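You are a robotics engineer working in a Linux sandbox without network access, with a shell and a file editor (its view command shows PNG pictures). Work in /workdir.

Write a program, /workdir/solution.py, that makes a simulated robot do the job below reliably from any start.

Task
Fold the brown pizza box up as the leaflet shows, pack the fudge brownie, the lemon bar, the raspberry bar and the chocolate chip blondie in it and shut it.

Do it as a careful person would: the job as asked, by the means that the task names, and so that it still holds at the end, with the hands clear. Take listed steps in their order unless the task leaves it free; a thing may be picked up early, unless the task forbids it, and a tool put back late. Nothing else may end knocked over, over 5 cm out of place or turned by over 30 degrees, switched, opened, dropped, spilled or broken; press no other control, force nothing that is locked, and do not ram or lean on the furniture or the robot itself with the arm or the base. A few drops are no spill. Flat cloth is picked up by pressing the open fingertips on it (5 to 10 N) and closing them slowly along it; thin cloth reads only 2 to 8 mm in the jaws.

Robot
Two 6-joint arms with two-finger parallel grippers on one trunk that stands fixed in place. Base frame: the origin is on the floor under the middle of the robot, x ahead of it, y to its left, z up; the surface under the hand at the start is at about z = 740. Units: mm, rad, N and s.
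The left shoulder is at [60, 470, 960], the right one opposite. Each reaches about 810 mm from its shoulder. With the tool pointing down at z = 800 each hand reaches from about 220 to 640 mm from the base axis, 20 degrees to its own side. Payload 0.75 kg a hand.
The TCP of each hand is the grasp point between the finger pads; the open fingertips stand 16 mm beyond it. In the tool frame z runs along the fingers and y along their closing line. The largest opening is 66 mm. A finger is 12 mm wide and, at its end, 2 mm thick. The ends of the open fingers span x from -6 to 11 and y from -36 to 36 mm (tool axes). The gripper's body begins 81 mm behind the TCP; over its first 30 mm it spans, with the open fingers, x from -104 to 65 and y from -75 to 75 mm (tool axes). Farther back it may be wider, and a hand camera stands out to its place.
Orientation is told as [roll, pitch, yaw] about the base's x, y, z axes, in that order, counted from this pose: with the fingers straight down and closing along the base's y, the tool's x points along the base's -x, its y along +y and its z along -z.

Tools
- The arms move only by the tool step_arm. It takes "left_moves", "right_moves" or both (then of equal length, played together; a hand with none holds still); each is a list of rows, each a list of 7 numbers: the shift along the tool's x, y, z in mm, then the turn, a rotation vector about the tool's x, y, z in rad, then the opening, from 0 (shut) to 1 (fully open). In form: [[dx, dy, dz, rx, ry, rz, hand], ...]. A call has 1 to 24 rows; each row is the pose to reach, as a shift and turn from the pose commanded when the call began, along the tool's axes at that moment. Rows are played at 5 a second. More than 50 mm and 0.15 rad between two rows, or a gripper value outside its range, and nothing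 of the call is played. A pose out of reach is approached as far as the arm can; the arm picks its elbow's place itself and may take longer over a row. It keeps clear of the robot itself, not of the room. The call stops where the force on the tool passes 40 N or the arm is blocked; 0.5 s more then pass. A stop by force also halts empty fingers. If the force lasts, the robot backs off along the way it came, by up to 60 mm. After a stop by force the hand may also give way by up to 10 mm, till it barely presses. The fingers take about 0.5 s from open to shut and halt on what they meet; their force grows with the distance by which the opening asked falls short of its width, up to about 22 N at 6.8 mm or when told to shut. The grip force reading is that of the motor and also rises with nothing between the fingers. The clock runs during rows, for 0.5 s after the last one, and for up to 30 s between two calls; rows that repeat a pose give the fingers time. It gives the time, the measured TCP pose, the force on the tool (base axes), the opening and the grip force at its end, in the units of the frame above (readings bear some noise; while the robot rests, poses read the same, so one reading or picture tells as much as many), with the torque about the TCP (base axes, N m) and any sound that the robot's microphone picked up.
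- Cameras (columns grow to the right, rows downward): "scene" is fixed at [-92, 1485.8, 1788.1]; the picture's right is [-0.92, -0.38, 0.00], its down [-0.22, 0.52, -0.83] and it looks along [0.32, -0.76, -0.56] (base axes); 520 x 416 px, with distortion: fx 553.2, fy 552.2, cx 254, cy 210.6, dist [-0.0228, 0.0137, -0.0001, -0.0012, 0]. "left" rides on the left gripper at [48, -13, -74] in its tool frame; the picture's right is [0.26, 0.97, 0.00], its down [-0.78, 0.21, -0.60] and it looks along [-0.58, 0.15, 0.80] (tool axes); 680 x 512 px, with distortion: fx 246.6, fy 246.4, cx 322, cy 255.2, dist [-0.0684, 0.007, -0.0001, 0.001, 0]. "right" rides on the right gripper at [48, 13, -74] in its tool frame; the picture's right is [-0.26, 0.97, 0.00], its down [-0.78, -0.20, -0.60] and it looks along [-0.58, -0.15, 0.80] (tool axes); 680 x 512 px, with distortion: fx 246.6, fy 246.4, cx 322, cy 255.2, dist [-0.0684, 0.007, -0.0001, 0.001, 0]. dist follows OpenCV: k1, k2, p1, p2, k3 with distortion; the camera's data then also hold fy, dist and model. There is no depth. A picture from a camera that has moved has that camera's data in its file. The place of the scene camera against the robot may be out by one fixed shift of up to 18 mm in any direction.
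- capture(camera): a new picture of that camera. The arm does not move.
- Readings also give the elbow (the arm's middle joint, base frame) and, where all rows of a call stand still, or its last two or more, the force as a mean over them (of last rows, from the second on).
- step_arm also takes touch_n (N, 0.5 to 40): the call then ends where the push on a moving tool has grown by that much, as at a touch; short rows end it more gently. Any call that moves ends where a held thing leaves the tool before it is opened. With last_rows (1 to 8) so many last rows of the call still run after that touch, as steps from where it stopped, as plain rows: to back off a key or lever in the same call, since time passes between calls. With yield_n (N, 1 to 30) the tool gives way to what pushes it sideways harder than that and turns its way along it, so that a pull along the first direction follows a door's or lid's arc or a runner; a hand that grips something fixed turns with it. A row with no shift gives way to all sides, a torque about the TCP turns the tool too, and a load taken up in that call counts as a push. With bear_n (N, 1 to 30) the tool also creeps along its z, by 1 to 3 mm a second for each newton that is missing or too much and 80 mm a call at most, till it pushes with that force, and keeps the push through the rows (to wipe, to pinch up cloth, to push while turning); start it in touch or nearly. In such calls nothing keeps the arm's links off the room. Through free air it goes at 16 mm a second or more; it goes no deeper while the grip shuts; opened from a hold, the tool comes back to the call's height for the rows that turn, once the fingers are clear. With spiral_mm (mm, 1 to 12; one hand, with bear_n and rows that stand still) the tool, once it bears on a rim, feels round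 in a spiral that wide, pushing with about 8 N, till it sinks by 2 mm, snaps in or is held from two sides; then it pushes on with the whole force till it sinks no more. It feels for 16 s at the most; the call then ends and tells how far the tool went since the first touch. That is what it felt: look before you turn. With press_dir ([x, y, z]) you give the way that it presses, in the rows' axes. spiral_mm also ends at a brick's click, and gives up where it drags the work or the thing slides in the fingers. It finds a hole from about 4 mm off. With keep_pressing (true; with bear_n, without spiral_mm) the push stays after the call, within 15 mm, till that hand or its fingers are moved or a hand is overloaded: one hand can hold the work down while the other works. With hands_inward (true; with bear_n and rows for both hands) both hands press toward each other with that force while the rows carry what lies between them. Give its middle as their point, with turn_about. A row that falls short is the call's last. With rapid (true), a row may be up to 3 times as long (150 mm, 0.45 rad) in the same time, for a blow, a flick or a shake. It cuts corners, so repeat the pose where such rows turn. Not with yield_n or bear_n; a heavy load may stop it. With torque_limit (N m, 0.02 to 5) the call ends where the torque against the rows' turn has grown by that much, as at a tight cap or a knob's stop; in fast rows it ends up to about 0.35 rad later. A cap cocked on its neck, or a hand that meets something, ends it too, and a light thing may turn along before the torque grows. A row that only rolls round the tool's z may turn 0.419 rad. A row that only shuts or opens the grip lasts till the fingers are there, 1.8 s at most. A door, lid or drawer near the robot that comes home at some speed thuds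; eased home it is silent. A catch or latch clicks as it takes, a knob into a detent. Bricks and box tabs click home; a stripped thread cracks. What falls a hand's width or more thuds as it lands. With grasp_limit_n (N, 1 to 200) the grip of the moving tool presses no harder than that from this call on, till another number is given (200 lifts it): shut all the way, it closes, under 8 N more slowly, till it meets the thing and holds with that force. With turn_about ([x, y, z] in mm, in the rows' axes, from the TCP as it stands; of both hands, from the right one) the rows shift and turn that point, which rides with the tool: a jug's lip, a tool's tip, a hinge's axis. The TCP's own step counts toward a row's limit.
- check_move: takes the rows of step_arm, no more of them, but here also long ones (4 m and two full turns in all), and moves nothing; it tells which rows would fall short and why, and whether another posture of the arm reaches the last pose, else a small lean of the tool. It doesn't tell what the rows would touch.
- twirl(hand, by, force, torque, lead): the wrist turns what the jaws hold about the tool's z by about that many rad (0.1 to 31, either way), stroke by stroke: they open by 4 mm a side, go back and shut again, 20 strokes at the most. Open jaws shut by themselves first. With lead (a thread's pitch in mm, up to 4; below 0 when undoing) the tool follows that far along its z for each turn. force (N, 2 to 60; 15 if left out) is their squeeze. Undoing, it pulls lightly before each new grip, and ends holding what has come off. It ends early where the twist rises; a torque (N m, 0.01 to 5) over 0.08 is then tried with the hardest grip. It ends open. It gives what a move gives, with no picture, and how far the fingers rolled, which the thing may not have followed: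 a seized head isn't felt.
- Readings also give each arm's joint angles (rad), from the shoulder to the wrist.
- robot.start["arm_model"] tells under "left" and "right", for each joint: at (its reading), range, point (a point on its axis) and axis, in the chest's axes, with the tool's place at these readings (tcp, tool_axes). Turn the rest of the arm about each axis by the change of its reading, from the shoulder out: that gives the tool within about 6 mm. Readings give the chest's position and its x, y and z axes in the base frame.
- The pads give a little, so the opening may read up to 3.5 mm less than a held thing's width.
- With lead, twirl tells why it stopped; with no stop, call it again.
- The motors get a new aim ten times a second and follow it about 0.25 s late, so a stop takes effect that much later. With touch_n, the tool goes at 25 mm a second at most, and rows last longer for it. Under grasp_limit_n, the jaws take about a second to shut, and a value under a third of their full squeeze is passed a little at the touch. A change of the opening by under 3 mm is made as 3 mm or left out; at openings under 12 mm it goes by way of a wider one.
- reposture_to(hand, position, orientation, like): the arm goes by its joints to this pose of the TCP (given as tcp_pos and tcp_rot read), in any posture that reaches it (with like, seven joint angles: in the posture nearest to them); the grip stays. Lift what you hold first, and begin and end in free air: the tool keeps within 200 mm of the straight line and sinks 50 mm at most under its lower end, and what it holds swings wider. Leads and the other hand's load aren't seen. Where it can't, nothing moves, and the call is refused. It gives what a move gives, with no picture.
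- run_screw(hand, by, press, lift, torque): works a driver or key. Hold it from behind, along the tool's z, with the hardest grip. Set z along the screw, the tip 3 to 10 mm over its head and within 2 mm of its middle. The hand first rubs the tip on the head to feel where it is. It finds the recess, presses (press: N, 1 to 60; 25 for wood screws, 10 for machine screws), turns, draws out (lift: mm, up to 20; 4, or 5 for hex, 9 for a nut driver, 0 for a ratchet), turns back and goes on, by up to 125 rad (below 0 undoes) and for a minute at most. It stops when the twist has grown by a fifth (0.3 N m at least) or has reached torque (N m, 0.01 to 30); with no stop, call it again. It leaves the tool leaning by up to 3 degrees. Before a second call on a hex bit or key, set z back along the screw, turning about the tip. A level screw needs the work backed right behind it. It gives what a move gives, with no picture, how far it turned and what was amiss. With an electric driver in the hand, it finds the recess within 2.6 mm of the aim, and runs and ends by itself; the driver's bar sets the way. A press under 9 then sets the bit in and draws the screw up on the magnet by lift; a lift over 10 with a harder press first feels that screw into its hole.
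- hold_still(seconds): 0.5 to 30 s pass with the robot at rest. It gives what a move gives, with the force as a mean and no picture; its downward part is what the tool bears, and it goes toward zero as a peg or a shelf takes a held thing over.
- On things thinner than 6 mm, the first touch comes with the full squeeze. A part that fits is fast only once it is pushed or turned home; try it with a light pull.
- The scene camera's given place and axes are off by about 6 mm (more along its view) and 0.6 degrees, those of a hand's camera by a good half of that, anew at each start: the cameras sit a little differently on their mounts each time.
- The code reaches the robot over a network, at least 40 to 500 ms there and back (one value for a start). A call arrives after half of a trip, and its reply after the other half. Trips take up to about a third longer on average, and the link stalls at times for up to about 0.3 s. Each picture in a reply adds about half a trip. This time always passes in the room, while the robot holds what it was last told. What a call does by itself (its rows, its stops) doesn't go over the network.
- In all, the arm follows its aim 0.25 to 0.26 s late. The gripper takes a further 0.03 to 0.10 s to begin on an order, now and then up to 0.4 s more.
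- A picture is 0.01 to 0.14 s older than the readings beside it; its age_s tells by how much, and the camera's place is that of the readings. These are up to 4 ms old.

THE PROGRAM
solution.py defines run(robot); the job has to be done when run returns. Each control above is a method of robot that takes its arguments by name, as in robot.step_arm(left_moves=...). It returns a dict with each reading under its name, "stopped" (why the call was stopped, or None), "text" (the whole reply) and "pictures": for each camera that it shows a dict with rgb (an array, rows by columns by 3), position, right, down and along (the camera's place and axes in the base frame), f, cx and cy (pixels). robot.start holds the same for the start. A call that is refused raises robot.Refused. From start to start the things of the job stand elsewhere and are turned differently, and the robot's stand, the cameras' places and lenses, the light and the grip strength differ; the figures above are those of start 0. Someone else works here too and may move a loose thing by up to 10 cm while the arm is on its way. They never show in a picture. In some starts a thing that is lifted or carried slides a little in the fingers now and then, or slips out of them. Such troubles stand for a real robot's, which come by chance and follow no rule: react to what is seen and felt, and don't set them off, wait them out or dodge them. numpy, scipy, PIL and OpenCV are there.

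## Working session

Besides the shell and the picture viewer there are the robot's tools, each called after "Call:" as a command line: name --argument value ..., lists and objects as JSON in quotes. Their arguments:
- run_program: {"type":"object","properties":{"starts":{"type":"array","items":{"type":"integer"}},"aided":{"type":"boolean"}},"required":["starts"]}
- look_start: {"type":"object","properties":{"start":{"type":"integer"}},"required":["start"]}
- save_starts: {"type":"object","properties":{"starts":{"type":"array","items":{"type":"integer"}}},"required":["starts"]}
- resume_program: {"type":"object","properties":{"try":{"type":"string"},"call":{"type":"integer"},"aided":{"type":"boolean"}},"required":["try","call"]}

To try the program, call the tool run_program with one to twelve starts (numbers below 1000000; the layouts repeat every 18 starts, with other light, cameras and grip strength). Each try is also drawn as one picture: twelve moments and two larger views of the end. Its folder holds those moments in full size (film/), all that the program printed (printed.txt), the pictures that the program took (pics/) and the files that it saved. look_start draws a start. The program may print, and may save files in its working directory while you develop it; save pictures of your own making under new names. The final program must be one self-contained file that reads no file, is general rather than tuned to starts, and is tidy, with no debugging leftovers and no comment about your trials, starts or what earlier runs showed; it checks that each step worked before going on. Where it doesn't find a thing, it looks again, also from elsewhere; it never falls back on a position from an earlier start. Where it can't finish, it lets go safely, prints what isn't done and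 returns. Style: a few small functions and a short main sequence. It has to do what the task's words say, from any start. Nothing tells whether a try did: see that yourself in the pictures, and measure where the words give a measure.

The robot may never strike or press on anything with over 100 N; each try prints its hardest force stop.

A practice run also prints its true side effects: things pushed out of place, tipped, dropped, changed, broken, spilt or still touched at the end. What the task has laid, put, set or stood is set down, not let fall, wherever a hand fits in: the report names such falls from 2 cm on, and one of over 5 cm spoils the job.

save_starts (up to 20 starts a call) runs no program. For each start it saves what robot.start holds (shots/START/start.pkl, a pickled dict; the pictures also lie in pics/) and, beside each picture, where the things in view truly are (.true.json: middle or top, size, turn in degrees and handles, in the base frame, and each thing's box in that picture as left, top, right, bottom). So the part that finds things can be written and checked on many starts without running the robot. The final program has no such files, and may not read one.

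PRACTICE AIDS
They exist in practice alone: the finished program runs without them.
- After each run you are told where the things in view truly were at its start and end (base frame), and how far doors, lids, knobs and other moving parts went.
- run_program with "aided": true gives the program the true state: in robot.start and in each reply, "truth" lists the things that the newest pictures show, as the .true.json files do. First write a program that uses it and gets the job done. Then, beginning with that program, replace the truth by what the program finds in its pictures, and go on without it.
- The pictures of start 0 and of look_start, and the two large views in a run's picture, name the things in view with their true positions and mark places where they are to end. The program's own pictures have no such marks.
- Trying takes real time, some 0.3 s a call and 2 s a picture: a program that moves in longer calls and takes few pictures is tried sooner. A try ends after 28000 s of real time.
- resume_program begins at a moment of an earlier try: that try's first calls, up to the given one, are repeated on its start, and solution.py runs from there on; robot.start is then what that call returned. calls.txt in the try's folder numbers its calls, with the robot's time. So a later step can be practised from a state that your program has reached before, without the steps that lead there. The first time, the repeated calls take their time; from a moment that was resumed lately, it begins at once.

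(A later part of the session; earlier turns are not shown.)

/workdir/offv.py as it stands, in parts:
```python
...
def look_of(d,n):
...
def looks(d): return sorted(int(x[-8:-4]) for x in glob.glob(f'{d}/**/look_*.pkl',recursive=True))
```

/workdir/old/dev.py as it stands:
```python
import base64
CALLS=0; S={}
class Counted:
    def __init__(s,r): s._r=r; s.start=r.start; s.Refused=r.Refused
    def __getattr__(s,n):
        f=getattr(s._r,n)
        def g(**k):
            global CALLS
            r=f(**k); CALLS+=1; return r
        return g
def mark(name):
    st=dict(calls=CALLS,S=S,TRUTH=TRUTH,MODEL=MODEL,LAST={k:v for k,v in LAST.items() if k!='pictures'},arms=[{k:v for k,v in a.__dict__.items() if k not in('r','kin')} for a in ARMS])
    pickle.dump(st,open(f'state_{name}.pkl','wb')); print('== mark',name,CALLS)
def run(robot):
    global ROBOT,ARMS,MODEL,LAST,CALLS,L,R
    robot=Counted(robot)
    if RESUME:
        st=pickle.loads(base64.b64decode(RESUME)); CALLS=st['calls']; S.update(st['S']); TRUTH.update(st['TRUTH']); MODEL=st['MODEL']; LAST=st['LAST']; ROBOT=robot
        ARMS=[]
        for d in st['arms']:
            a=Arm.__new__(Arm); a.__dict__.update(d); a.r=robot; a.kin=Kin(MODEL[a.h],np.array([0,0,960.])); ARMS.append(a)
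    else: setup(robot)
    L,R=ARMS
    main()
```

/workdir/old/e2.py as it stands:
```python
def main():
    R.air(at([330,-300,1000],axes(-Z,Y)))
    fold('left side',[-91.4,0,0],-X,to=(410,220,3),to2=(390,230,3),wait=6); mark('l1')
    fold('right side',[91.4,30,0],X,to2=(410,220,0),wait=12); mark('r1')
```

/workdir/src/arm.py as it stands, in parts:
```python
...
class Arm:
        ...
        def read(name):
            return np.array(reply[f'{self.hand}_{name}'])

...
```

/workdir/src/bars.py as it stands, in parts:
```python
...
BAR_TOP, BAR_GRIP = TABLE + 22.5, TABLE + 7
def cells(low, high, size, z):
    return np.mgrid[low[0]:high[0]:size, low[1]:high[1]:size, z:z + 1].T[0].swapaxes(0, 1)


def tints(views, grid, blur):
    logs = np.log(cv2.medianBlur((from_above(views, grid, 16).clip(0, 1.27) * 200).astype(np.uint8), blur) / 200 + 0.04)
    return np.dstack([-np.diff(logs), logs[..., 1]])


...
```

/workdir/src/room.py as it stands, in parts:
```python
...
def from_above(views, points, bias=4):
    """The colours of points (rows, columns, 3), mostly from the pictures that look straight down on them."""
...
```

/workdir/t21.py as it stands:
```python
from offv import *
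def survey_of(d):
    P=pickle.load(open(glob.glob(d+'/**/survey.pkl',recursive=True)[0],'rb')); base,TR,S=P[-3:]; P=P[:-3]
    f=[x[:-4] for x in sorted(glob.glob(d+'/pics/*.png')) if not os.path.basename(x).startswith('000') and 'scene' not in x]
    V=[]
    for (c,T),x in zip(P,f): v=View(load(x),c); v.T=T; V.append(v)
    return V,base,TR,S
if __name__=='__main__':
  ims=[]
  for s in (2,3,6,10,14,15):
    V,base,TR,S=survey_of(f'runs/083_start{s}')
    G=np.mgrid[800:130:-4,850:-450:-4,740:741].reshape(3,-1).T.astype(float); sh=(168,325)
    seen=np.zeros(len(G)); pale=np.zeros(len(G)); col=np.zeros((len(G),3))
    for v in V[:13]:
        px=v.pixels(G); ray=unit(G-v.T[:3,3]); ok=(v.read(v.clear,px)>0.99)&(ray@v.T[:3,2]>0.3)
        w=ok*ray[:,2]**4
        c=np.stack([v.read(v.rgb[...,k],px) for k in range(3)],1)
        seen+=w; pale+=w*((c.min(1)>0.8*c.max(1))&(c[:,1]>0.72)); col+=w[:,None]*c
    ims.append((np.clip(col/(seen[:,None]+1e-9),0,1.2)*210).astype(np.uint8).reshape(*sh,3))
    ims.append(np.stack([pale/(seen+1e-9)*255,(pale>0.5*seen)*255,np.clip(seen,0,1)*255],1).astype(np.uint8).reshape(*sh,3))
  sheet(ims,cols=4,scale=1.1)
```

```bash
cd /workdir; cat src/bars.py src/dev.py src/e2.py; cat offv.py
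```

```text
# ---------------------------------------------------------------- the bars
# The colour of each one's top against the table's: log(red / green), log(green / blue), log(green).
BARS = {'fudge brownie': (0.33, 0.15, -1.1), 'lemon bar': (0.08, 0.8, 0.05),
        'raspberry bar': (0.98, -0.11, -1.25), 'chocolate chip blondie': (0.2, 0.48, -0.1)}
SLOTS = [(36, -38), (-36, -38), (36, 39), (-36, 39)]
BAR_TOP, BAR_GRIP = TABLE + 22.5, TABLE + 7


def cells(low, high, size, z):
    return np.mgrid[low[0]:high[0]:size, low[1]:high[1]:size, z:z + 1].T[0].swapaxes(0, 1)


def tints(views, grid, blur):
    logs = np.log(cv2.medianBlur((from_above(views, grid, 16).clip(0, 1.27) * 200).astype(np.uint8), blur) / 200 + 0.04)
    return np.dstack([-np.diff(logs), logs[..., 1]])


def fit_rectangle(tint, colour, spread, grid, yaws):
    """Where a bar's top of this colour fits best: (share that fits, middle, heading of its long side)."""
    like = np.exp(-(((tint - colour) / spread) ** 2).sum(2) ** 2 / 4).astype(np.float32)
    size = grid[1, 0, 0] - grid[0, 0, 0]
    around, fits = cells((-48, -48), (48.1, 48.1), size, 0), []
    for yaw in yaws:
        outside = (abs(around @ turn(Z, yaw))[..., :2] - (32, 21)).max(2)
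        top = np.clip(0.5 - outside / size, 0, 1)
        ring = (1 - top) * (outside < 6)
        score = cv2.filter2D(like, -1, top / top.sum() - 0.7 * ring / ring.sum(), borderType=cv2.BORDER_CONSTANT)
        fits.append((score.max(), grid.reshape(-1, 3)[score.argmax()], yaw))
    return max(fits, key=lambda fit: fit[0])


def find_bar(views, name, low, high):
    """A bar's middle and the heading of its long side, between two corners; None if it is not seen there."""
    grid, colour = cells(low, high, 2, BAR_TOP), BARS[name]
    share, middle, yaw = fit_rectangle(tints(views, grid, 5), colour, (0.12 + 0.2 * colour[0], 0.15, 0.45), grid, range(0, 180, 10))
    rough = share  #D
    if share < 0.6:
        return None
    grid = cells(middle - 60, middle + 61, 1, BAR_TOP)
    tint = tints(views, grid, 7)
    colour = np.median(tint[48:73, 48:73], (0, 1))
    share, middle, yaw = fit_rectangle(tint, colour, (0.07 + 0.12 * colour[0], 0.1, 0.17), grid, yaw + np.arange(-12, 13, 1.5))
    bar_seen(name, middle, yaw, rough, share)  #D
    return (middle, yaw) if share > 0.42 else None


def overlook(left, right, box, relay, round_):
    """Pictures from above of the box and of the table beside it, from other places in each round."""
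    shift, views = 40 * np.array([sin(140 * round_), cos(140 * round_), 0]), []
    for arm, place in ((right, (560, -140, 960)), (right, (480, -240, 1000)), (left, relay + (-30, 20, 220)), (left, box.point(-20, 20, 270))):
        arm.travel(arm.drawn_in(at(place + shift, leaning(32, arm.away(place + shift), 160))))
        arm.go(arm.T, 66, grasp_limit_n=200)
        views.append(arm.view())
    if not (box.locate(views[1:], 24, 8) or box.locate(views[1:], 130, 40)):
        look(left, box, [0, 0, 0], -Y, 240)
    compare(box, views)  #D
    return views


def gripping(middle, toward, tilt, height=0):
    return at([*middle[:2], BAR_GRIP + 11 * sin(tilt) + height], leaning(tilt, toward))


def best_grip(arm, middle, yaw, tilts):
    """The easiest way to take a bar across its short side: (strain, heading, tilt)."""
    toward = yaw if cos(yaw - arm.away(middle)) > 0 else yaw + 180
    strains = [arm.strain(np.r_[middle[:2], TABLE + 20][None], leaning(tilt, toward)[None, :, 2])[0] + tilt / 200 for tilt in tilts]
    return min(strains), toward, tilts[np.argmin(strains)]


def pick(arm, name, middle, toward, tilt):
    """Take a bar lightly, looking again from close by. Tells whether it is held."""
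    arm.travel(gripping(middle, toward, tilt, 40) @ pose(-85 * Z))
    for _ in range(3):
        arm.go(gripping(middle, toward, tilt) @ pose(-95 * Z), 66, step=30)
        found = find_bar([arm.view()], name, middle - 90, middle + 90)
        if not found or norm((found[0] - middle)[:2]) > 30:
            return False
        shift, middle, toward = norm((found[0] - middle)[:2]), found[0], toward + (found[1] - toward + 90) % 180 - 90
        if shift < 8:
            break
    arm.go(gripping(middle, toward, tilt) @ pose(-30 * Z), 64)
    arm.go(gripping(middle, toward, tilt), step=6)
    arm.go(arm.T, 0, rest=8, grasp_limit_n=4.5)
    trace(arm, 'grip')  #D
    if 35 < arm.gap < 46:
        return True
    release(arm)
    return False


def release(arm):
    arm.go(arm.T, min(max(arm.gap + 12, 52), 66), rest=2)
    arm.go(arm.T @ pose(-100 * Z), step=14)


def carry(arm, goal, height):
    """Carry the held bar at this height over a goal and set it down there, unless it slips out on the way."""
    for T, step in ((pose(height * Z) @ arm.T, 10), (pose(height * Z) @ goal, 18), (pose(6 * Z) @ goal, 10), (goal, 3)):
        arm.go(T, step=step)
        trace(arm, 'carry')  #D
        if arm.gap < 33:
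            break
    release(arm)


def best_relay(left, right, spots, free, tilt):
    """Of spots with so much room round them, the best for passing a bar from the right hand to the left: (middle, heading)."""
    bother = ((56 - free).clip(0) / 5) ** 2 + left.strain(spots + 20 * Z, -Z[None]) + spots[:, 1] / 200
    totals = {toward: bother + right.strain(spots + 20 * Z, leaning(tilt, toward)[None, :, 2]) for toward in (20, 40, 60, 80)}
    toward = min(totals, key=lambda toward: totals[toward].min())
    print('   spot', spots[totals[toward].argmin()], toward, round(totals[toward].min(), 1))  #D
    return spots[totals[toward].argmin()], toward


def bare_spots(views, box):
    """Spots on the table before the box, and how much bare room each one has now."""
    grid = cells((box.room.edge, -200), (600, 260), 2, TABLE + 2)
    tint = tints(views, grid, 3)
    bare = (abs(tint[..., :2]).max(2) < 0.15) & (tint[..., 2] > -1.2)
    bare &= tint[..., 2] > cv2.morphologyEx(tint[..., 2], cv2.MORPH_CLOSE, square(7)) - 0.2
    free = 2 * cv2.distanceTransform(np.pad(bare, 1).astype(np.uint8), cv2.DIST_L2, 5)[1:-1:4, 1:-1:4].ravel()
    spots = grid[::4, ::4].reshape(-1, 3)
    return spots, np.minimum(free, (abs(xf(inv(box.base), spots))[:, :2] - 112).max(1))


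def is_packed(box, middle, yaw):
    """Whether a bar lies on the floor clear of where the wings and the flap come down."""
    corners = middle + np.array([(32, 21, 0), (32, -21, 0), (-32, 21, 0), (-32, -21, 0)]) @ turn(Z, yaw).T
    return abs(xf(inv(box.base), corners)[:, :2] - 2 * Y[:2]).max() < 80


def pass_over(views, left, right, box, name, place):
    """Bring a bar within the left hand's reach. Gives its new place, or None if it was not held."""
    strain, toward, tilt = best_grip(right, *place, (20, 26, 32, 38))
    print('   R grip', name, round(strain, 1), toward, tilt)  #D
    place_there, resting = best_relay(left, right, *bare_spots(views, box), tilt), right.T
    held = pick(right, name, place[0], toward, tilt)
    if held:
        carry(right, gripping(*place_there, tilt, -2), 32)
    right.rise(60)
    right.travel(resting)
    return place_there if held else None


def put_in(left, box, name, place, slot):
    _, toward, tilt = best_grip(left, *place, (0, 8, 15))
    if pick(left, name, place[0], toward, tilt):
        carry(left, gripping(box.point(*slot, 0), box.yaw - 90, tilt, -1.5), 62)
    left.rise(60)


def pack_bars(left, right, box):
    """Bring the bars into the box one by one, going each time by what is seen."""
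    def strain(place):
        return best_grip(left, *place, (0, 8, 15))[0]

    spots = box.room.CELLS[::2, ::2].reshape(-1, 3)
    relay, _ = best_relay(left, right, spots, np.minimum(box.room.clearance(spots), spots[:, 0] - box.room.edge) - 6, 26)
    box.room.keep_free(relay, 66)
    make_room(left, box, [(left, (*slot, 10), -Z) for slot in SLOTS])
    box.spread[:] = 0.2
    for round_ in range(20):
        views = overlook(left, right, box, relay, round_)
        places = {name: find_bar(views, name, (box.room.edge - 30, -420), (780, 420)) for name in BARS}
        seen = {name: place for name, place in places.items() if place}
        loose = [name for name in seen if not is_packed(box, *seen[name])]
        if len(seen) == len(BARS) and not loose:
            return
        if loose and (len(seen) == len(BARS) or round_ % 3 == 2):
            name = min(loose, key=lambda name: strain(seen[name]))
            others = [place[0] for other, place in seen.items() if other != name]
            slot = max(SLOTS, key=lambda slot: min([norm(box.point(*slot, 22) - other) for other in others] + [68]))
            place = seen[name] if strain(seen[name]) < 3 else pass_over(views, left, right, box, name, seen[name])
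            if place:
                put_in(left, box, name, place, slot)
        if round_ > 7: raise Trouble('rounds')  #D
    raise Trouble('not all the bars are in the box')


import pickle, base64, time
np.set_printoptions(precision=1, suppress=True, linewidth=220)
TRUTH = {}; CALLS = 0; S = {}; CLOCK = [0]; TR = []; OUT = []
TN = {'front wall': 'front', 'wall top': 'top', 'inner wall': 'inner', 'back wall': 'back', 'lid': 'lid', 'lid flap': 'flap', 'left side': 'left', 'right side': 'right'}
class Counted:
    def __init__(s, r): s._r = r; s.start = r.start; s.Refused = r.Refused
    def __getattr__(s, n):
        f = getattr(s._r, n)
        def g(**k):
            global CALLS
            r = f(**k); CALLS += 1; CLOCK[0] = r.get('time_s', CLOCK[0])
            for t in r.get('truth', []):
                m = t['name'].replace('brown pizza box', '').strip() or 'box'; TRUTH[TN.get(m, m.replace('lid wing', 'wing'))] = t
            return r
        return g
def short(n): return ''.join(w[0] for w in n.split()) if ' ' in n else n[:2]
def extras(r):
    e = [l for l in r['text'].split('\n') if not l.startswith(('left_', 'right_', 'time_s', 'chest', 'left joints', 'right joints', 'stops so far', 'hardest press')) and l]
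    if e: flush(); print('   !', CALLS, str(e).replace('the commanded pose is now the measured one', '').replace('(the readings are from after the stop)', '').replace('approached as far as the arm can', '')[:200])
    if 'out of reach' in r['text']:
        OUT.append(1)
        if len(OUT) > 12: raise Trouble('too many out of reach')
def tangles(): return {n: t['now'] for n, t in TRUTH.items() if 'now' in t}
def flush():
    if TR: print('    ', ' '.join(TR)); TR.clear()
def trace(arm, tag):
    a = tangles(); old = S.get('ta', {}); S['ta'] = a
    b = TRUTH.get('box'); p = np.r_[b['centre'][:2], b['yaw'], b['tilt']] if b else np.zeros(4); o = S.get('tp', p); S['tp'] = p
    if norm(p - o) > 3: tag += '<' + ','.join(f'{v:.0f}' for v in p - o) + '>'
    TR.append(f"{tag}[g{arm.gap:.0f} F{arm.force[2]:.0f} " + ','.join(f'{short(n)}{v:.0f}' for n, v in a.items() if abs(v - old.get(n, 0)) > 1.5) + ']')
def compare(box, views, tag=''):
    flush(); b = TRUTH.get('box'); a = tangles(); S['ta'] = a
    if b: S['tp'] = np.r_[b['centre'][:2], b['yaw'], b['tilt']]
    S['looks'] = S.get('looks', 0) + 1
    pickle.dump(dict(calls=CALLS, T=[(v.camera, v.T) for v in views], before=getattr(box, 'before', None), after=(box.base, box.angles, box.spread), truth=(b, a), gauge=S.get('gauge')), open(f'look_{CALLS:04d}.pkl', 'wb'))
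    err = ''
    if b:
        G = S.get('gauge', np.eye(4)) @ box.base; err = f"err {G[:2, 3] - b['centre'][:2]} {heading(G[:3, 0]) - b['yaw']:.1f}" + (f" TILT{b['tilt']}" if b['tilt'] else '')
    print(f'{CALLS} {CLOCK[0]:.0f}s {tag}', box.base[:2, 3].round().astype(int), f'{box.yaw:.0f} sh{box.share:.2f}', err,
          ' '.join(f"{short(n)}{v:.0f}" + (f'({a[n]:.0f})' if n in a and abs(a[n] - v) > 2.5 else '') for n, v in zip(BLANK.names, box.angles) if (abs(v) > 2 or abs(a.get(n, 0)) > 2) and (box.spread[BLANK.names.index(n)] > 0.3 or abs(a.get(n, v) - v) > 4)))
def gauge(box):
    b = TRUTH.get('box')
    if b: S['gauge'] = on_table(*b['centre'][:2], b['yaw']) @ inv(box.base); print('gauge', offset(inv(box.base) @ S['gauge'] @ box.base))
def mark(name):
    flush()
    st = dict(calls=CALLS, S=S, TRUTH=TRUTH, box={**box.__dict__, 'room': box.room and box.room.__dict__}, arms=[{k: (v.__dict__ if isinstance(v, Chain) else v) for k, v in a.__dict__.items() if k not in ('robot', 'other')} for a in (L, R)])
    pickle.dump(st, open(f'state_{name}.pkl', 'wb')); print('== mark', name, CALLS, f'{CLOCK[0]:.0f}s')
def run(robot):
    global CALLS, L, R, box
    robot = Counted(robot); box = Box()
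    if RESUME:
        st = pickle.loads(base64.b64decode(RESUME)); CALLS = st['calls']; S.update(st['S']); TRUTH.update(st['TRUTH']); box.__dict__.update(st['box']); A = []
        if box.room: d = box.room; box.room = Room.__new__(Room); box.room.__dict__.update(d)
        for d in st['arms']:
            a = Arm.__new__(Arm); a.clicks = 0; a.__dict__.update(d); a.robot = robot; A.append(a)
            for k in ('told', 'true'): c = Chain.__new__(Chain); c.__dict__.update(d[k]); setattr(a, k, c)
        L, R = A
    else: L, R = Arm(robot, 'left'), Arm(robot, 'right')
    L.other, R.other = R, L
    try: main()
    except Trouble as t: flush(); print('TROUBLE', t)
    flush()
def bar_seen(name, middle, yaw, rough, share):
    t = TRUTH.get(name); G = S.get('gauge', np.eye(4)); p = xf(G, middle)
    TR.append(f"{name.split()[-2][:3]}({middle[0]:.0f},{middle[1]:.0f},{yaw:.0f} {rough:.2f}/{share:.2f}" + (f" e{p[0] - t['centre'][0]:.0f},{p[1] - t['centre'][1]:.0f},{(yaw - t['yaw']) % 180 - 90:.0f} z{t['centre'][2]:.0f})" if t else ')'))
def test_pry(arm, jaws, cap, hair, pin=12, N=26):
    gap=45+pin+4; x=gap-pin; tilt=-4.5; weight=N; out=[]
    arm.go(jaws.outer(x, 50, tilt, gap), gap, grasp_limit_n=200); arm.travel(arm.T)
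    arm.go(jaws.outer(x, 8, tilt, gap), step=14); arm.go(jaws.outer(x, -1, tilt, gap), step=4)
    for share in (0.6, 1, 1): arm.press([(jaws.outer(x, -0.5, tilt, gap), gap)] * 2, -share * weight * Z, jaws.tip(20))
    while tilt < cap - 0.01:
        out.append(f'{1000*arm.moment @ jaws.along/arm.force[2]:.0f}')
        tilt += 0.5
        arm.press([(jaws.outer(x, -0.5, tilt, gap), gap)] * 2, -weight * Z)
    z=-0.5 - gap * sin(tilt)
    def say(tag):
        T=inv(jaws.frame)@arm.true.tool(arm.q_read); o,i=xf(T,jaws.tip(arm.gap)),xf(T,jaws.tip(-arm.gap))
        out.append(f"{tag}[g{arm.gap:.1f} F{arm.force[2]:.0f} m{1000*arm.moment @ jaws.along/arm.force[2]:.0f} o{o[0]:.1f},{o[2]:.1f} i{i[2]:.1f} w{tangles()['right wing']:.1f}]")
    def pinch(): arm.press([(arm.T, arm.gap - 18)] * 7, -N * Z, grasp_limit_n=6); say('p')
    def rock(to, rows, squeeze=14):
        x = jaws.inner_x(arm.T, arm.gap)
        keys = steps((x, tilt), (x - 0.3 * max(to - tilt, 0) - (squeeze > 0 > tilt), to), rows)
        arm.press([(jaws.inner(u, z, a, arm.gap), arm.gap - squeeze) for u, a in keys], -N * Z - squeeze / 4 * jaws.out, jaws.tip(-60), grasp_limit_n=7.5); say(f'r{to:.1f}')
        return to
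    say('land')
    if hair:
        level, wide = tilt, arm.gap
        pinch(); tilt = rock(level + 2, 3)
        arm.press([(arm.T, min(wide + 3, 66))] * 4, -N * Z)
        tilt = rock(level - 0.2, 3, 0)
    pinch()
    if arm.gap>pin+39:
        tilt=rock(2.5,4); tilt=rock(6,3)
    print(cap,hair,pin,' '.join(out))
    arm.press([(arm.T,66)]*3,-10*Z); let_up(arm)
def main():
    for name in ('front', 'top', 'inner', 'left', 'right', 'left front ear', 'right front ear'): box.expect(name, 90, 0.2)
    point,out=np.array([85.6,241.6,0]),X
    make_room(L,box,*crease_needs(L,point,out,45))
    for cap,hair,pin in [(-2,1,12),(-2,0,12),(-3,1,12),(-3,0,12),(-3.5,0,12),(-2.5,0,12),(-2.5,1,17),(-3.5,1,17),(-2.5,1,6),(-3.5,1,6)]:
        jaws=look(L,box,point,out); test_pry(L,jaws,cap,hair,pin)
    make_room(L,box,lid_needs(L,R))
    pack_bars(L,R,box); mark('packed')
import pickle,glob,json,time,sys,os
from PIL import Image
for f in ('geo','blank','view','arm','box','survey','room','hands','front','lid','bars'):
    if os.path.exists(f'/workdir/src/{f}.py'): exec(open(f'/workdir/src/{f}.py').read())
np.set_printoptions(precision=1,suppress=True,linewidth=220)
from tools import load,sheet
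def draw(v,frames,angles,scale=1.5,reach=3):
    im=cv2.resize(np.clip(v.rgb*210,0,255).astype(np.uint8),None,fx=scale,fy=scale,interpolation=cv2.INTER_CUBIC)
    i,p,n,o,off,top=v.matches(frames,angles,np.ones(len(BLANK.owner),bool),reach)
    for u,oo,t in zip(v.pixels(p),o,top):
        c=(255,0,0) if t<0.25 else (0,200,0) if oo else (0,80,255)
        cv2.circle(im,tuple((((u+0.5)*scale-0.5)*8).round().astype(int)),12,c,-1,cv2.LINE_AA,3)
    return im
class Fake:
    def __init__(s,n): s.start=pickle.load(open(f'/workdir/shots/{n}/start.pkl','rb'))
def arms(n=0):
    r=Fake(n); L,R=Arm(r,'left'),Arm(r,'right'); L.other,R.other=R,L; return L,R
HAND=np.array([(0,36,16),(0,-36,16),(0,75,-81),(0,-75,-81),(65,0,-70),(-125,30,-105),(-125,-30,-105),(-125,0,-150),(45,0,-200),(-45,0,-200),(0,45,-200),(0,-45,-200)],float)
def look_of(d,n):
    P=pickle.load(open(glob.glob(f'{d}/**/look_{n:04d}.pkl',recursive=True)[0],'rb'))
    k=sum('capture' in l for l in open(d+'/calls.txt') if l.split() and l.split()[0].strip(':.').isdigit() and int(l.split()[0].strip(':.'))>n)
    f=[x[:-4] for x in sorted(glob.glob(d+'/pics/*.png'),key=lambda x:int(os.path.basename(x).split('_')[0]))]; f=f[:len(f)-k][-len(P['T']):]
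    V=[]
    for (c,T),x in zip(P['T'],f): assert x.endswith(c),(x,c); v=View(load(x),c); v.T=T; V.append(v)
    b=Box(); b.base,b.angles,b.spread=P['before']; b.angles=b.angles.copy(); b.spread=b.spread.copy()
    tb,ta=P['truth']; true=np.array([ta.get(k,np.nan) for k in BLANK.names])
    return V,b,P['after'],true,(inv(P['gauge'])@on_table(*tb['centre'][:2],tb['yaw']) if tb else None)
def looks(d): return sorted(int(x[-8:-4]) for x in glob.glob(f'{d}/**/look_*.pkl',recursive=True))
```

```bash
cd /workdir; cat > t28.py <<'E'
from offv import *
d='runs/105_start12'
print(looks(d))
ims=[]
for n in (1100,1146):
    V,b,after,true,base=look_of(d,n)
    grid=cells((250,-260),(640,330),1,BAR_TOP)
    c=from_above(V,grid,16)
    ims.append(np.clip(c[::-1,::-1]*200,0,255).astype(np.uint8))
Image.fromarray(np.vstack(ims)).resize((1180,1560)).save('v/a.png')
E
python t28.py; ls runs/105_start12/pics | tail -30 | tr '\n' ' '
```

```text
[712, 723, 726, 751, 772, 795, 814, 832, 852, 876, 898, 922, 944, 955, 958, 969, 972, 983, 995, 1037, 1052, 1085, 1100, 1112, 1131, 1146, 1158]
833_right.json 833_right.png 855_left.json 855_left.png 856_right.json 856_right.png 874_left.json 874_left.png 875_right.json 875_right.png 893_left.json 893_left.png 894_right.json 894_right.png 913_left.json 913_left.png 914_right.json 914_right.png 937_left.json 937_left.png 938_right.json 938_right.png 960_left.json 960_left.png 961_right.json 961_right.png 984_left.json 984_left.png 985_right.json 985_right.png Traceback (most recent call last):
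  File "/workdir/t28.py", line 6, in <module>
    V,b,after,true,base=look_of(d,n)
                        ~~~~~~~^^^^^
  File "/workdir/offv.py", line 24, in look_of
    for (c,T),x in zip(P['T'],f): assert x.endswith(c),(x,c); v=View(load(x),c); v.T=T; V.append(v)
                                         ~~~~~~~~~~^^^
AssertionError: ('runs/105_start12/pics/1160_left', 'right')
```

View /workdir/v/a.png

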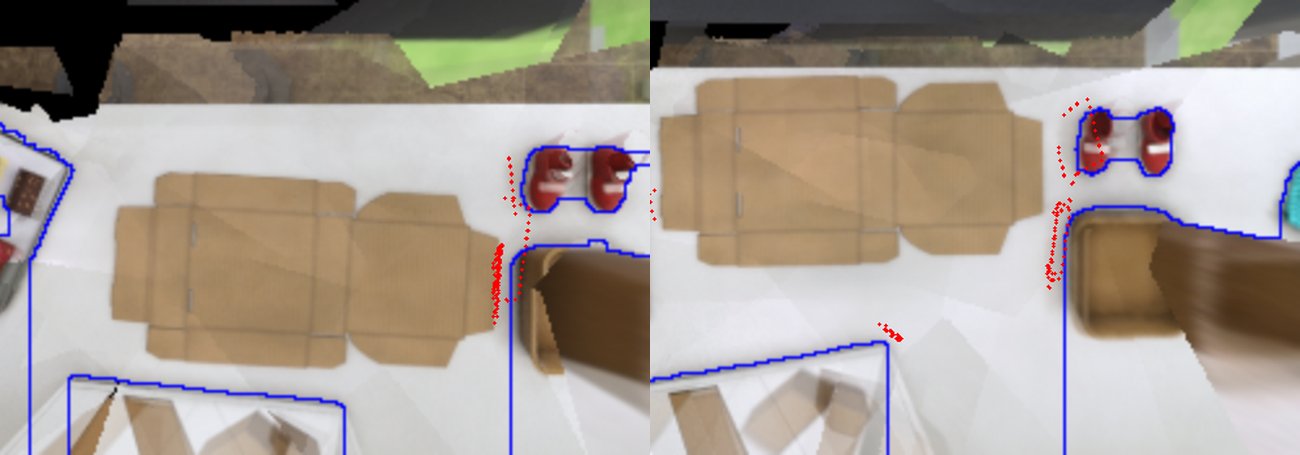

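```bash
cd /workdir; ls runs/105_start12/pics | grep png | sort -n | tail -42 | tr '\n' ' '; grep capture runs/105_start12/calls.txt | tail -42 | cut -c1-40 | tr '\n' '|'; tail -3 runs/105_start12/calls.txt | cut -c1-100; tail -30 runs/105_start12/printed.txt | cut -c1-330
```

```text
1105_right.png 1108_right.png 1111_left.png 1114_left.png 1116_left.png 1117_right.png 1120_right.png 1135_left.png 1139_right.png 1142_right.png 1145_left.png 1148_left.png 1150_left.png 1151_right.png 1154_right.png 1157_right.png 1160_left.png 1163_left.png 1165_left.png 1166_right.png 1169_right.png 1172_right.png 1175_left.png 1178_left.png 1181_left.png 1185_right.png 1188_right.png 1191_left.png 1194_left.png 1196_left.png 1197_right.png 1201_right.png 1204_right.png 1207_left.png 1210_left.png 1212_left.png 1213_right.png 1216_right.png 1219_right.png 1222_left.png 1225_left.png 1228_left.png 1040 1753.2 s capture|1043 1755.9 s capture|1046 1759.4 s capture|1049 1761.9 s capture|1051 1767.3 s capture|1052 1767.7 s capture|1055 1775.0 s capture|1069 1801.0 s capture|1073 1806.0 s capture|1076 1808.7 s capture|1079 1811.9 s capture|1082 1814.4 s capture|1084 1820.1 s capture|1085 1820.4 s capture|1088 1824.5 s capture|1091 1827.0 s capture|1094 1830.4 s capture|1097 1832.9 s capture|1099 1838.2 s capture|1100 1838.5 s capture|1103 1843.0 s capture|1106 1845.7 s capture|1109 1849.1 s capture|1112 1851.6 s capture|1115 1857.1 s capture|1119 1861.5 s capture|1122 1864.1 s capture|1125 1867.2 s capture|1128 1869.8 s capture|1130 1875.1 s capture|1131 1875.4 s capture|1134 1879.6 s capture|1137 1882.1 s capture|1140 1885.6 s capture|1143 1888.1 s capture|1145 1893.3 s capture|1146 1893.6 s capture|1149 1898.3 s capture|1152 1901.0 s capture|1155 1904.5 s capture|1158 1907.0 s capture|1161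 1912.5 s capture|1160 1912.3 s step_arm
1161 1912.5 s capture
1162 1914.3 s step_arm
983 1660s  [411 207] 10 sh0.79 err [0.9 0.3] -0.1 fr90(53) to90(34) in90(84) le90 lbe85 rbe82
995 1675s  [412 210] 10 sh0.56 err [1.9 2.8] 0.4 fr90(53) to90(34) in90(84)
   R grip fudge brownie 0.1 337.0 20
   spot [428.  24. 742.] 20 2.6
     fud(395,-66,157 0.86/0.77 e3,-2,-1 z754) lem(364,-134,162 0.79/0.64 e4,-2,6 z754) ras(495,-113,156 0.77/0.61 e4,-3,2 z754) chi(463,-180,150 0.82/0.82 e3,-2,-2 z754) fud(395,-65,158 0.88/0.83 e3,-1,0 z754) grip[g37 F4 ] carry[g37 F-2 ] carry[g37 F0 ] carry[g37 F1 ] carry[g37 F5 ] fud(423,20,22 0.67/0.84 e-1,-2,2 z750) grip[g
1037 1748s  [413 207] 10 sh0.70 err [ 2.8 -0.5] 0.5 fr90(53) to90(34) in90(85)
1037 1748s  [413 207] 10 sh0.70 err [ 2.8 -0.5] 0.5 fr90(53) to90(34) in90(85)
     lem(364,-133,156 0.76/0.67 e4,-1,-0 z754) ras(495,-111,156 0.81/0.62 e4,-1,2 z754) chi(463,-179,153 0.87/0.85 e3,-1,1 z754)
1052 1767s  [413 207] 10 sh0.70 err [ 2.7 -0.5] 0.5 fr90(53) to90(34) in90(85)
1052 1767s  [413 207] 10 sh0.70 err [ 2.7 -0.5] 0.5 fr90(53) to90(34) in90(85)
   R grip lemon bar 0.1 335.5 20
   spot [428.  24. 742.] 20 1.1
     lem(363,-135,156 0.77/0.64 e3,-3,-0 z754) ras(495,-113,158 0.77/0.62 e4,-3,4 z754) chi(464,-180,153 0.86/0.83 e4,-2,1 z754) lem(363,-133,156 0.69/0.72 e3,-1,-0 z754) grip[g41 F0 ] carry[g41 F-2 ] carry[g41 F2 ] carry[g41 F-1 ] carry[g41 F3 ]
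1085 1820s  [413 207] 10 sh0.72 err [ 2.8 -0.1] 0.5 fr90(53) to90(34) in90(85)
1085 1820s  [413 207] 10 sh0.72 err [ 2.8 -0.1] 0.5 fr90(53) to90(34) in90(85)
     lem(428,24,18 0.67/0.67 e3,1,-2 z750) ras(496,-112,158 0.78/0.59 e5,-2,4 z754) chi(464,-180,153 0.87/0.83 e4,-2,1 z754)
1100 1838s  [413 207] 10 sh0.71 err [ 2.8 -0.4] 0.5 fr90(53) to90(34) in90(85)
1100 1838s  [413 207] 10 sh0.71 err [ 2.8 -0.4] 0.5 fr90(53) to90(34) in90(85)
     lem(426,22,18 0.67/0.65 e1,-1,-2 z750) ras(495,-113,156 0.79/0.62 e4,-3,2 z754) chi(463,-180,153 0.86/0.84 e3,-2,1 z754)
1112 1852s  [413 208] 10 sh0.56 err [2.3 0.5] 0.4 fr90(53) to90(34) in90(85)
     lem(426,23,18 0.68/0.67 e1,-0,-2 z750) ras(495,-113,158 0.77/0.62 e4,-3,4 z754) chi(463,-180,150 0.80/0.81 e3,-2,-2 z754)
1131 1875s  [413 207] 10 sh0.70 err [ 2.3 -0.6] 0.5 fr90(53) to90(34) in90(85)
1131 1875s  [413 207] 10 sh0.70 err [ 2.3 -0.6] 0.5 fr90(53) to90(34) in90(85)
     ras(495,-112,153 0.80/0.61 e4,-2,-1 z754) chi(463,-179,153 0.86/0.84 e3,-1,1 z754)
1146 1893s  [413 207] 10 sh0.73 err [ 2.6 -0.5] 0.5 fr90(53) to90(34) in90(85)
1146 1893s  [413 207] 10 sh0.73 err [ 2.6 -0.5] 0.5 fr90(53) to90(34) in90(85)
     lem(426,23,18 0.69/0.65 e1,-0,-2 z750) ras(495,-113,158 0.77/0.62 e4,-3,4 z754) chi(464,-180,153 0.86/0.84 e4,-2,1 z754)
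1158 1907s  [418 176] 10 sh0.55 err [  7.7 -30.9] 0.3 fr90(53) to90(34) in90(85)
     lem(428,24,18 0.65/0.66 e3,1,-2 z750) ras(496,-112,158 0.77/0.59 e5,-2,4 z754) chi(464,-180,150 0.86/0.83 e4,-2,-2 z754)
TROUBLE rounds
```

```bash
cd /workdir; python - <<'E'
s=open('offv.py').read()
s=s.replace("f=f[:len(f)-k][-len(P['T']):]","f=f[:len(f)-k]\n    while not all(x.endswith(c) for (c,_),x in zip(P['T'],f[-len(P['T']):])): f=f[:-1]\n    f=f[-len(P['T']):]")
open('offv.py','w').write(s)
E
python t28.py
```

```text
[712, 723, 726, 751, 772, 795, 814, 832, 852, 876, 898, 922, 944, 955, 958, 969, 972, 983, 995, 1037, 1052, 1085, 1100, 1112, 1131, 1146, 1158]
```

View /workdir/v/a.png

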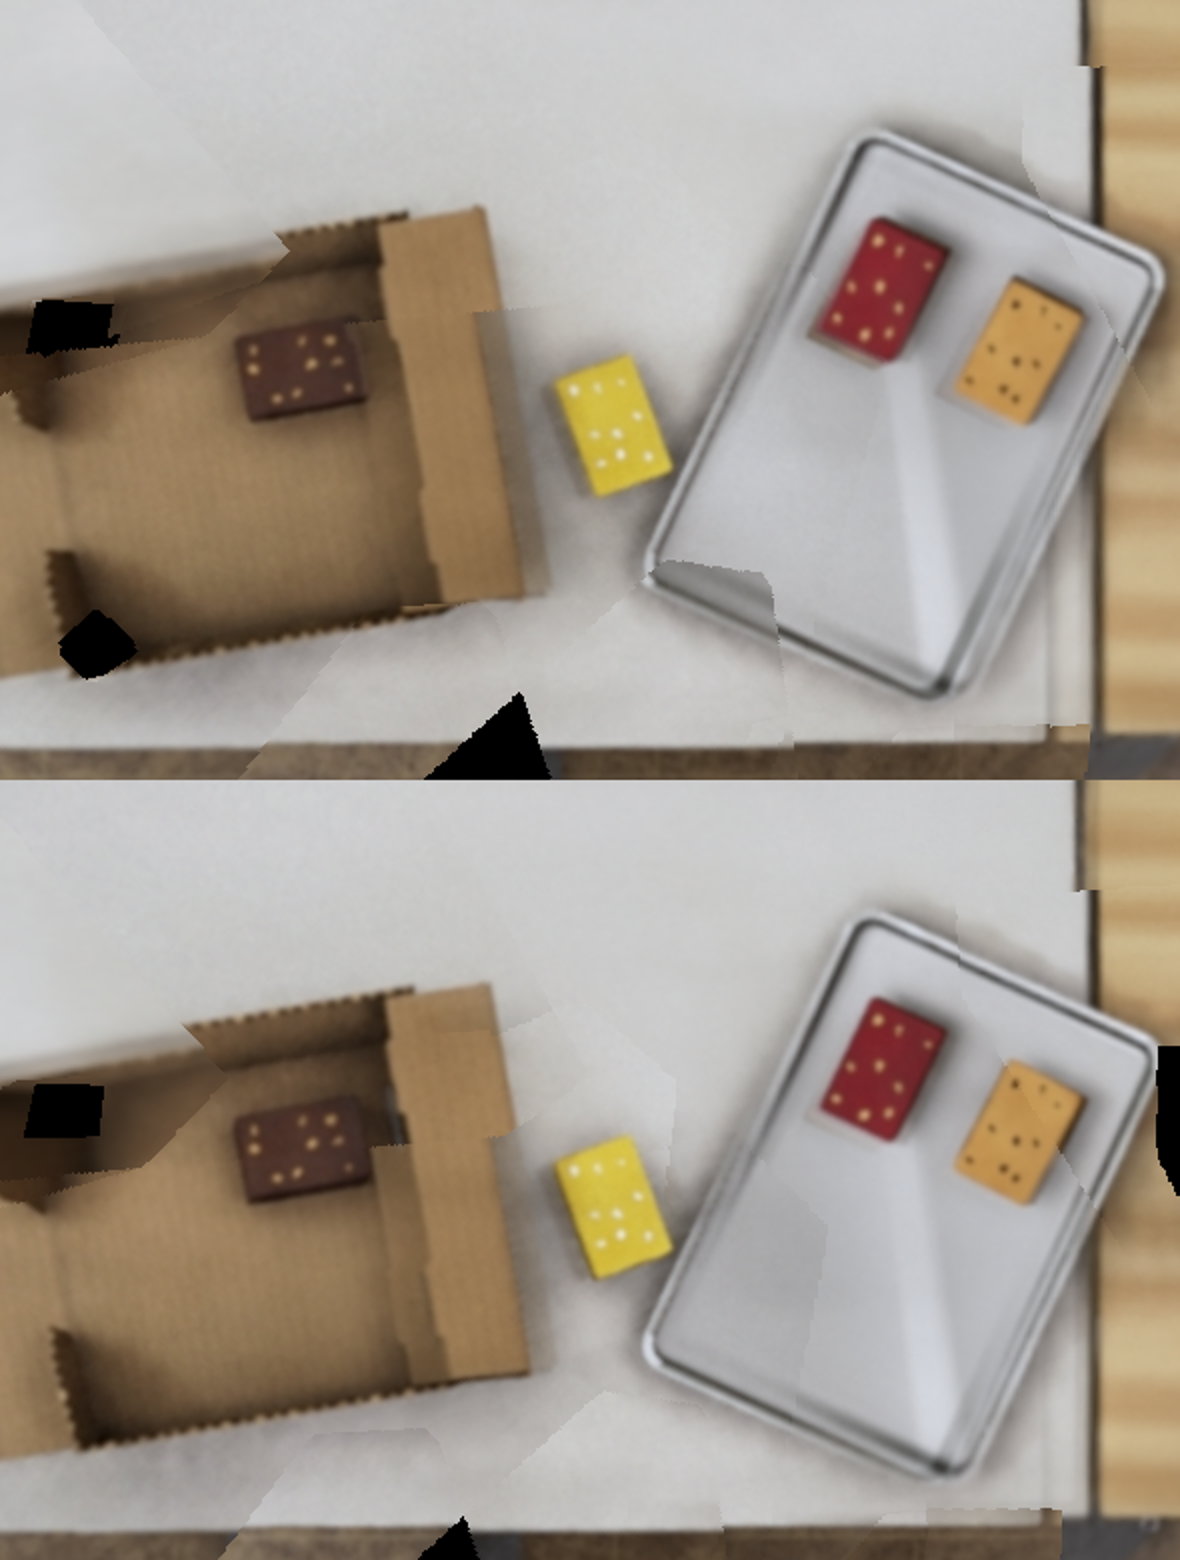

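```bash
cd /workdir; cat > t28.py <<'E'
from offv import *
np.set_printoptions(precision=2)
def bar_seen(*a): pass
d='runs/105_start12'
P={'fud':(446,181),'lem':(426,23),'ras':(495,-113),'chi':(463,-180),'card':(400,230),'card2':(352,200),'table':(520,50),'sheet':(400,-120)}
for n in (1100,1146):
    V,b,after,true,base=look_of(d,n)
    for vs,tag in [(V,'all')]+[([v],v.camera) for v in V]:
        out=[]
        for k,p in P.items():
            g=cells(np.array(p)-10,np.array(p)+10,1,BAR_TOP); t=np.median(tints(vs,g,5),(0,1))
            if t[2]>-3: out.append(f'{k}{t}')
        print(n,tag,' '.join(out))
E
python t28.py; python - <<'E'
import sys; sys.path.insert(0,'/workdir')
from PIL import Image
f=['1135_left','1181_left','1228_left','1120_right']
ims=[Image.open(f'/workdir/runs/105_start12/pics/{x}.png') for x in f]
o=Image.new('RGB',(1360,1024))
for i,m in enumerate(ims): o.paste(m,(680*(i%2),512*(i//2)))
o.save('/workdir/v/a.png')
E
cat t25.py
```

```text
1100 all fud[ 0.34  0.16 -1.19] lem[ 0.1   0.93 -0.02] ras[ 1.   -0.1  -1.37] chi[ 0.26  0.53 -0.24] card[ 0.19  0.3  -0.39] card2[ 0.19  0.31 -0.56] table[0.   0.01 0.03] sheet[-0.01 -0.02  0.02]
1100 right ras[ 1.   -0.11 -1.39] chi[ 0.25  0.53 -0.22] sheet[-0.01 -0.02  0.  ]
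1100 right fud[ 0.21  0.29 -0.98] ras[ 0.96 -0.07 -1.33] chi[ 0.26  0.54 -0.28] table[ 0.02  0.03 -0.07] sheet[-0.01 -0.03  0.06]
1100 left fud[ 0.35  0.17 -1.26] lem[ 0.1   0.94 -0.02] ras[ 1.04 -0.11 -1.35] chi[ 0.26  0.55 -0.22] card[ 0.19  0.3  -0.36] card2[ 0.2   0.32 -0.62] sheet[-0.01 -0.01  0.03]
1100 left fud[ 0.34  0.16 -1.19] lem[0.09 0.91 0.01] card[ 0.19  0.3  -0.39] card2[ 0.19  0.31 -0.55] table[0.   0.01 0.04] sheet[ 0.01  0.   -0.11]
1146 all fud[ 0.34  0.16 -1.17] lem[ 0.1   0.92 -0.01] ras[ 1.   -0.1  -1.45] chi[ 0.25  0.53 -0.25] card[ 0.19  0.3  -0.38] card2[ 0.19  0.31 -0.54] table[0.   0.01 0.03] sheet[-0.01 -0.02  0.03]
1146 right ras[ 1.01 -0.11 -1.49] chi[ 0.26  0.53 -0.27] sheet[-0.01 -0.03  0.04]
1146 right fud[ 0.23  0.3  -0.62] ras[ 0.96 -0.09 -1.33] chi[ 0.25  0.53 -0.24] card[ 0.18  0.28 -0.36] table[ 0.03  0.03 -0.08] sheet[-0.01 -0.03  0.08]
1146 left fud[ 0.34  0.15 -1.19] lem[ 0.1   0.92 -0.02] ras[ 1.02 -0.12 -1.31] chi[ 0.24  0.52 -0.16] card[ 0.18  0.29 -0.34] card2[ 0.2   0.3  -0.58] table[0.   0.   0.04] sheet[ 0.   -0.01 -0.09]
1146 left fud[ 0.34  0.17 -1.17] lem[0.09 0.91 0.01] card[ 0.19  0.3  -0.39] card2[ 0.19  0.31 -0.54] table[0.   0.   0.03] sheet[ 0.01  0.01 -0.31]
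from t21 import *
def bar_seen(name, middle, yaw, rough, share):
    t = TR.get(name); p = xf(S['gauge'], middle)
    print(f"{name.split()[-2][:3]}({rough:.2f}/{share:.2f}" + (f" e{p[0] - t['centre'][0]:.0f},{p[1] - t['centre'][1]:.0f},{(yaw - t['yaw']) % 180 - 90:.0f})" if t else ')'),end=' ')
import offv; offv.bar_seen=bar_seen
for s in (2,3,6,10,14,15):
    V,base,TR,S=survey_of(f'runs/083_start{s}')
    for views in (V[13:],V[13:14],V[:13]):
        t0=time.time(); print(s,len(views),end=' ')
        for n in BARS:
            if not find_bar(views,n,(200,-420),(780,420)): print('NO',n[:4],end=' ')
        print(f'{time.time()-t0:.1f}s')
```

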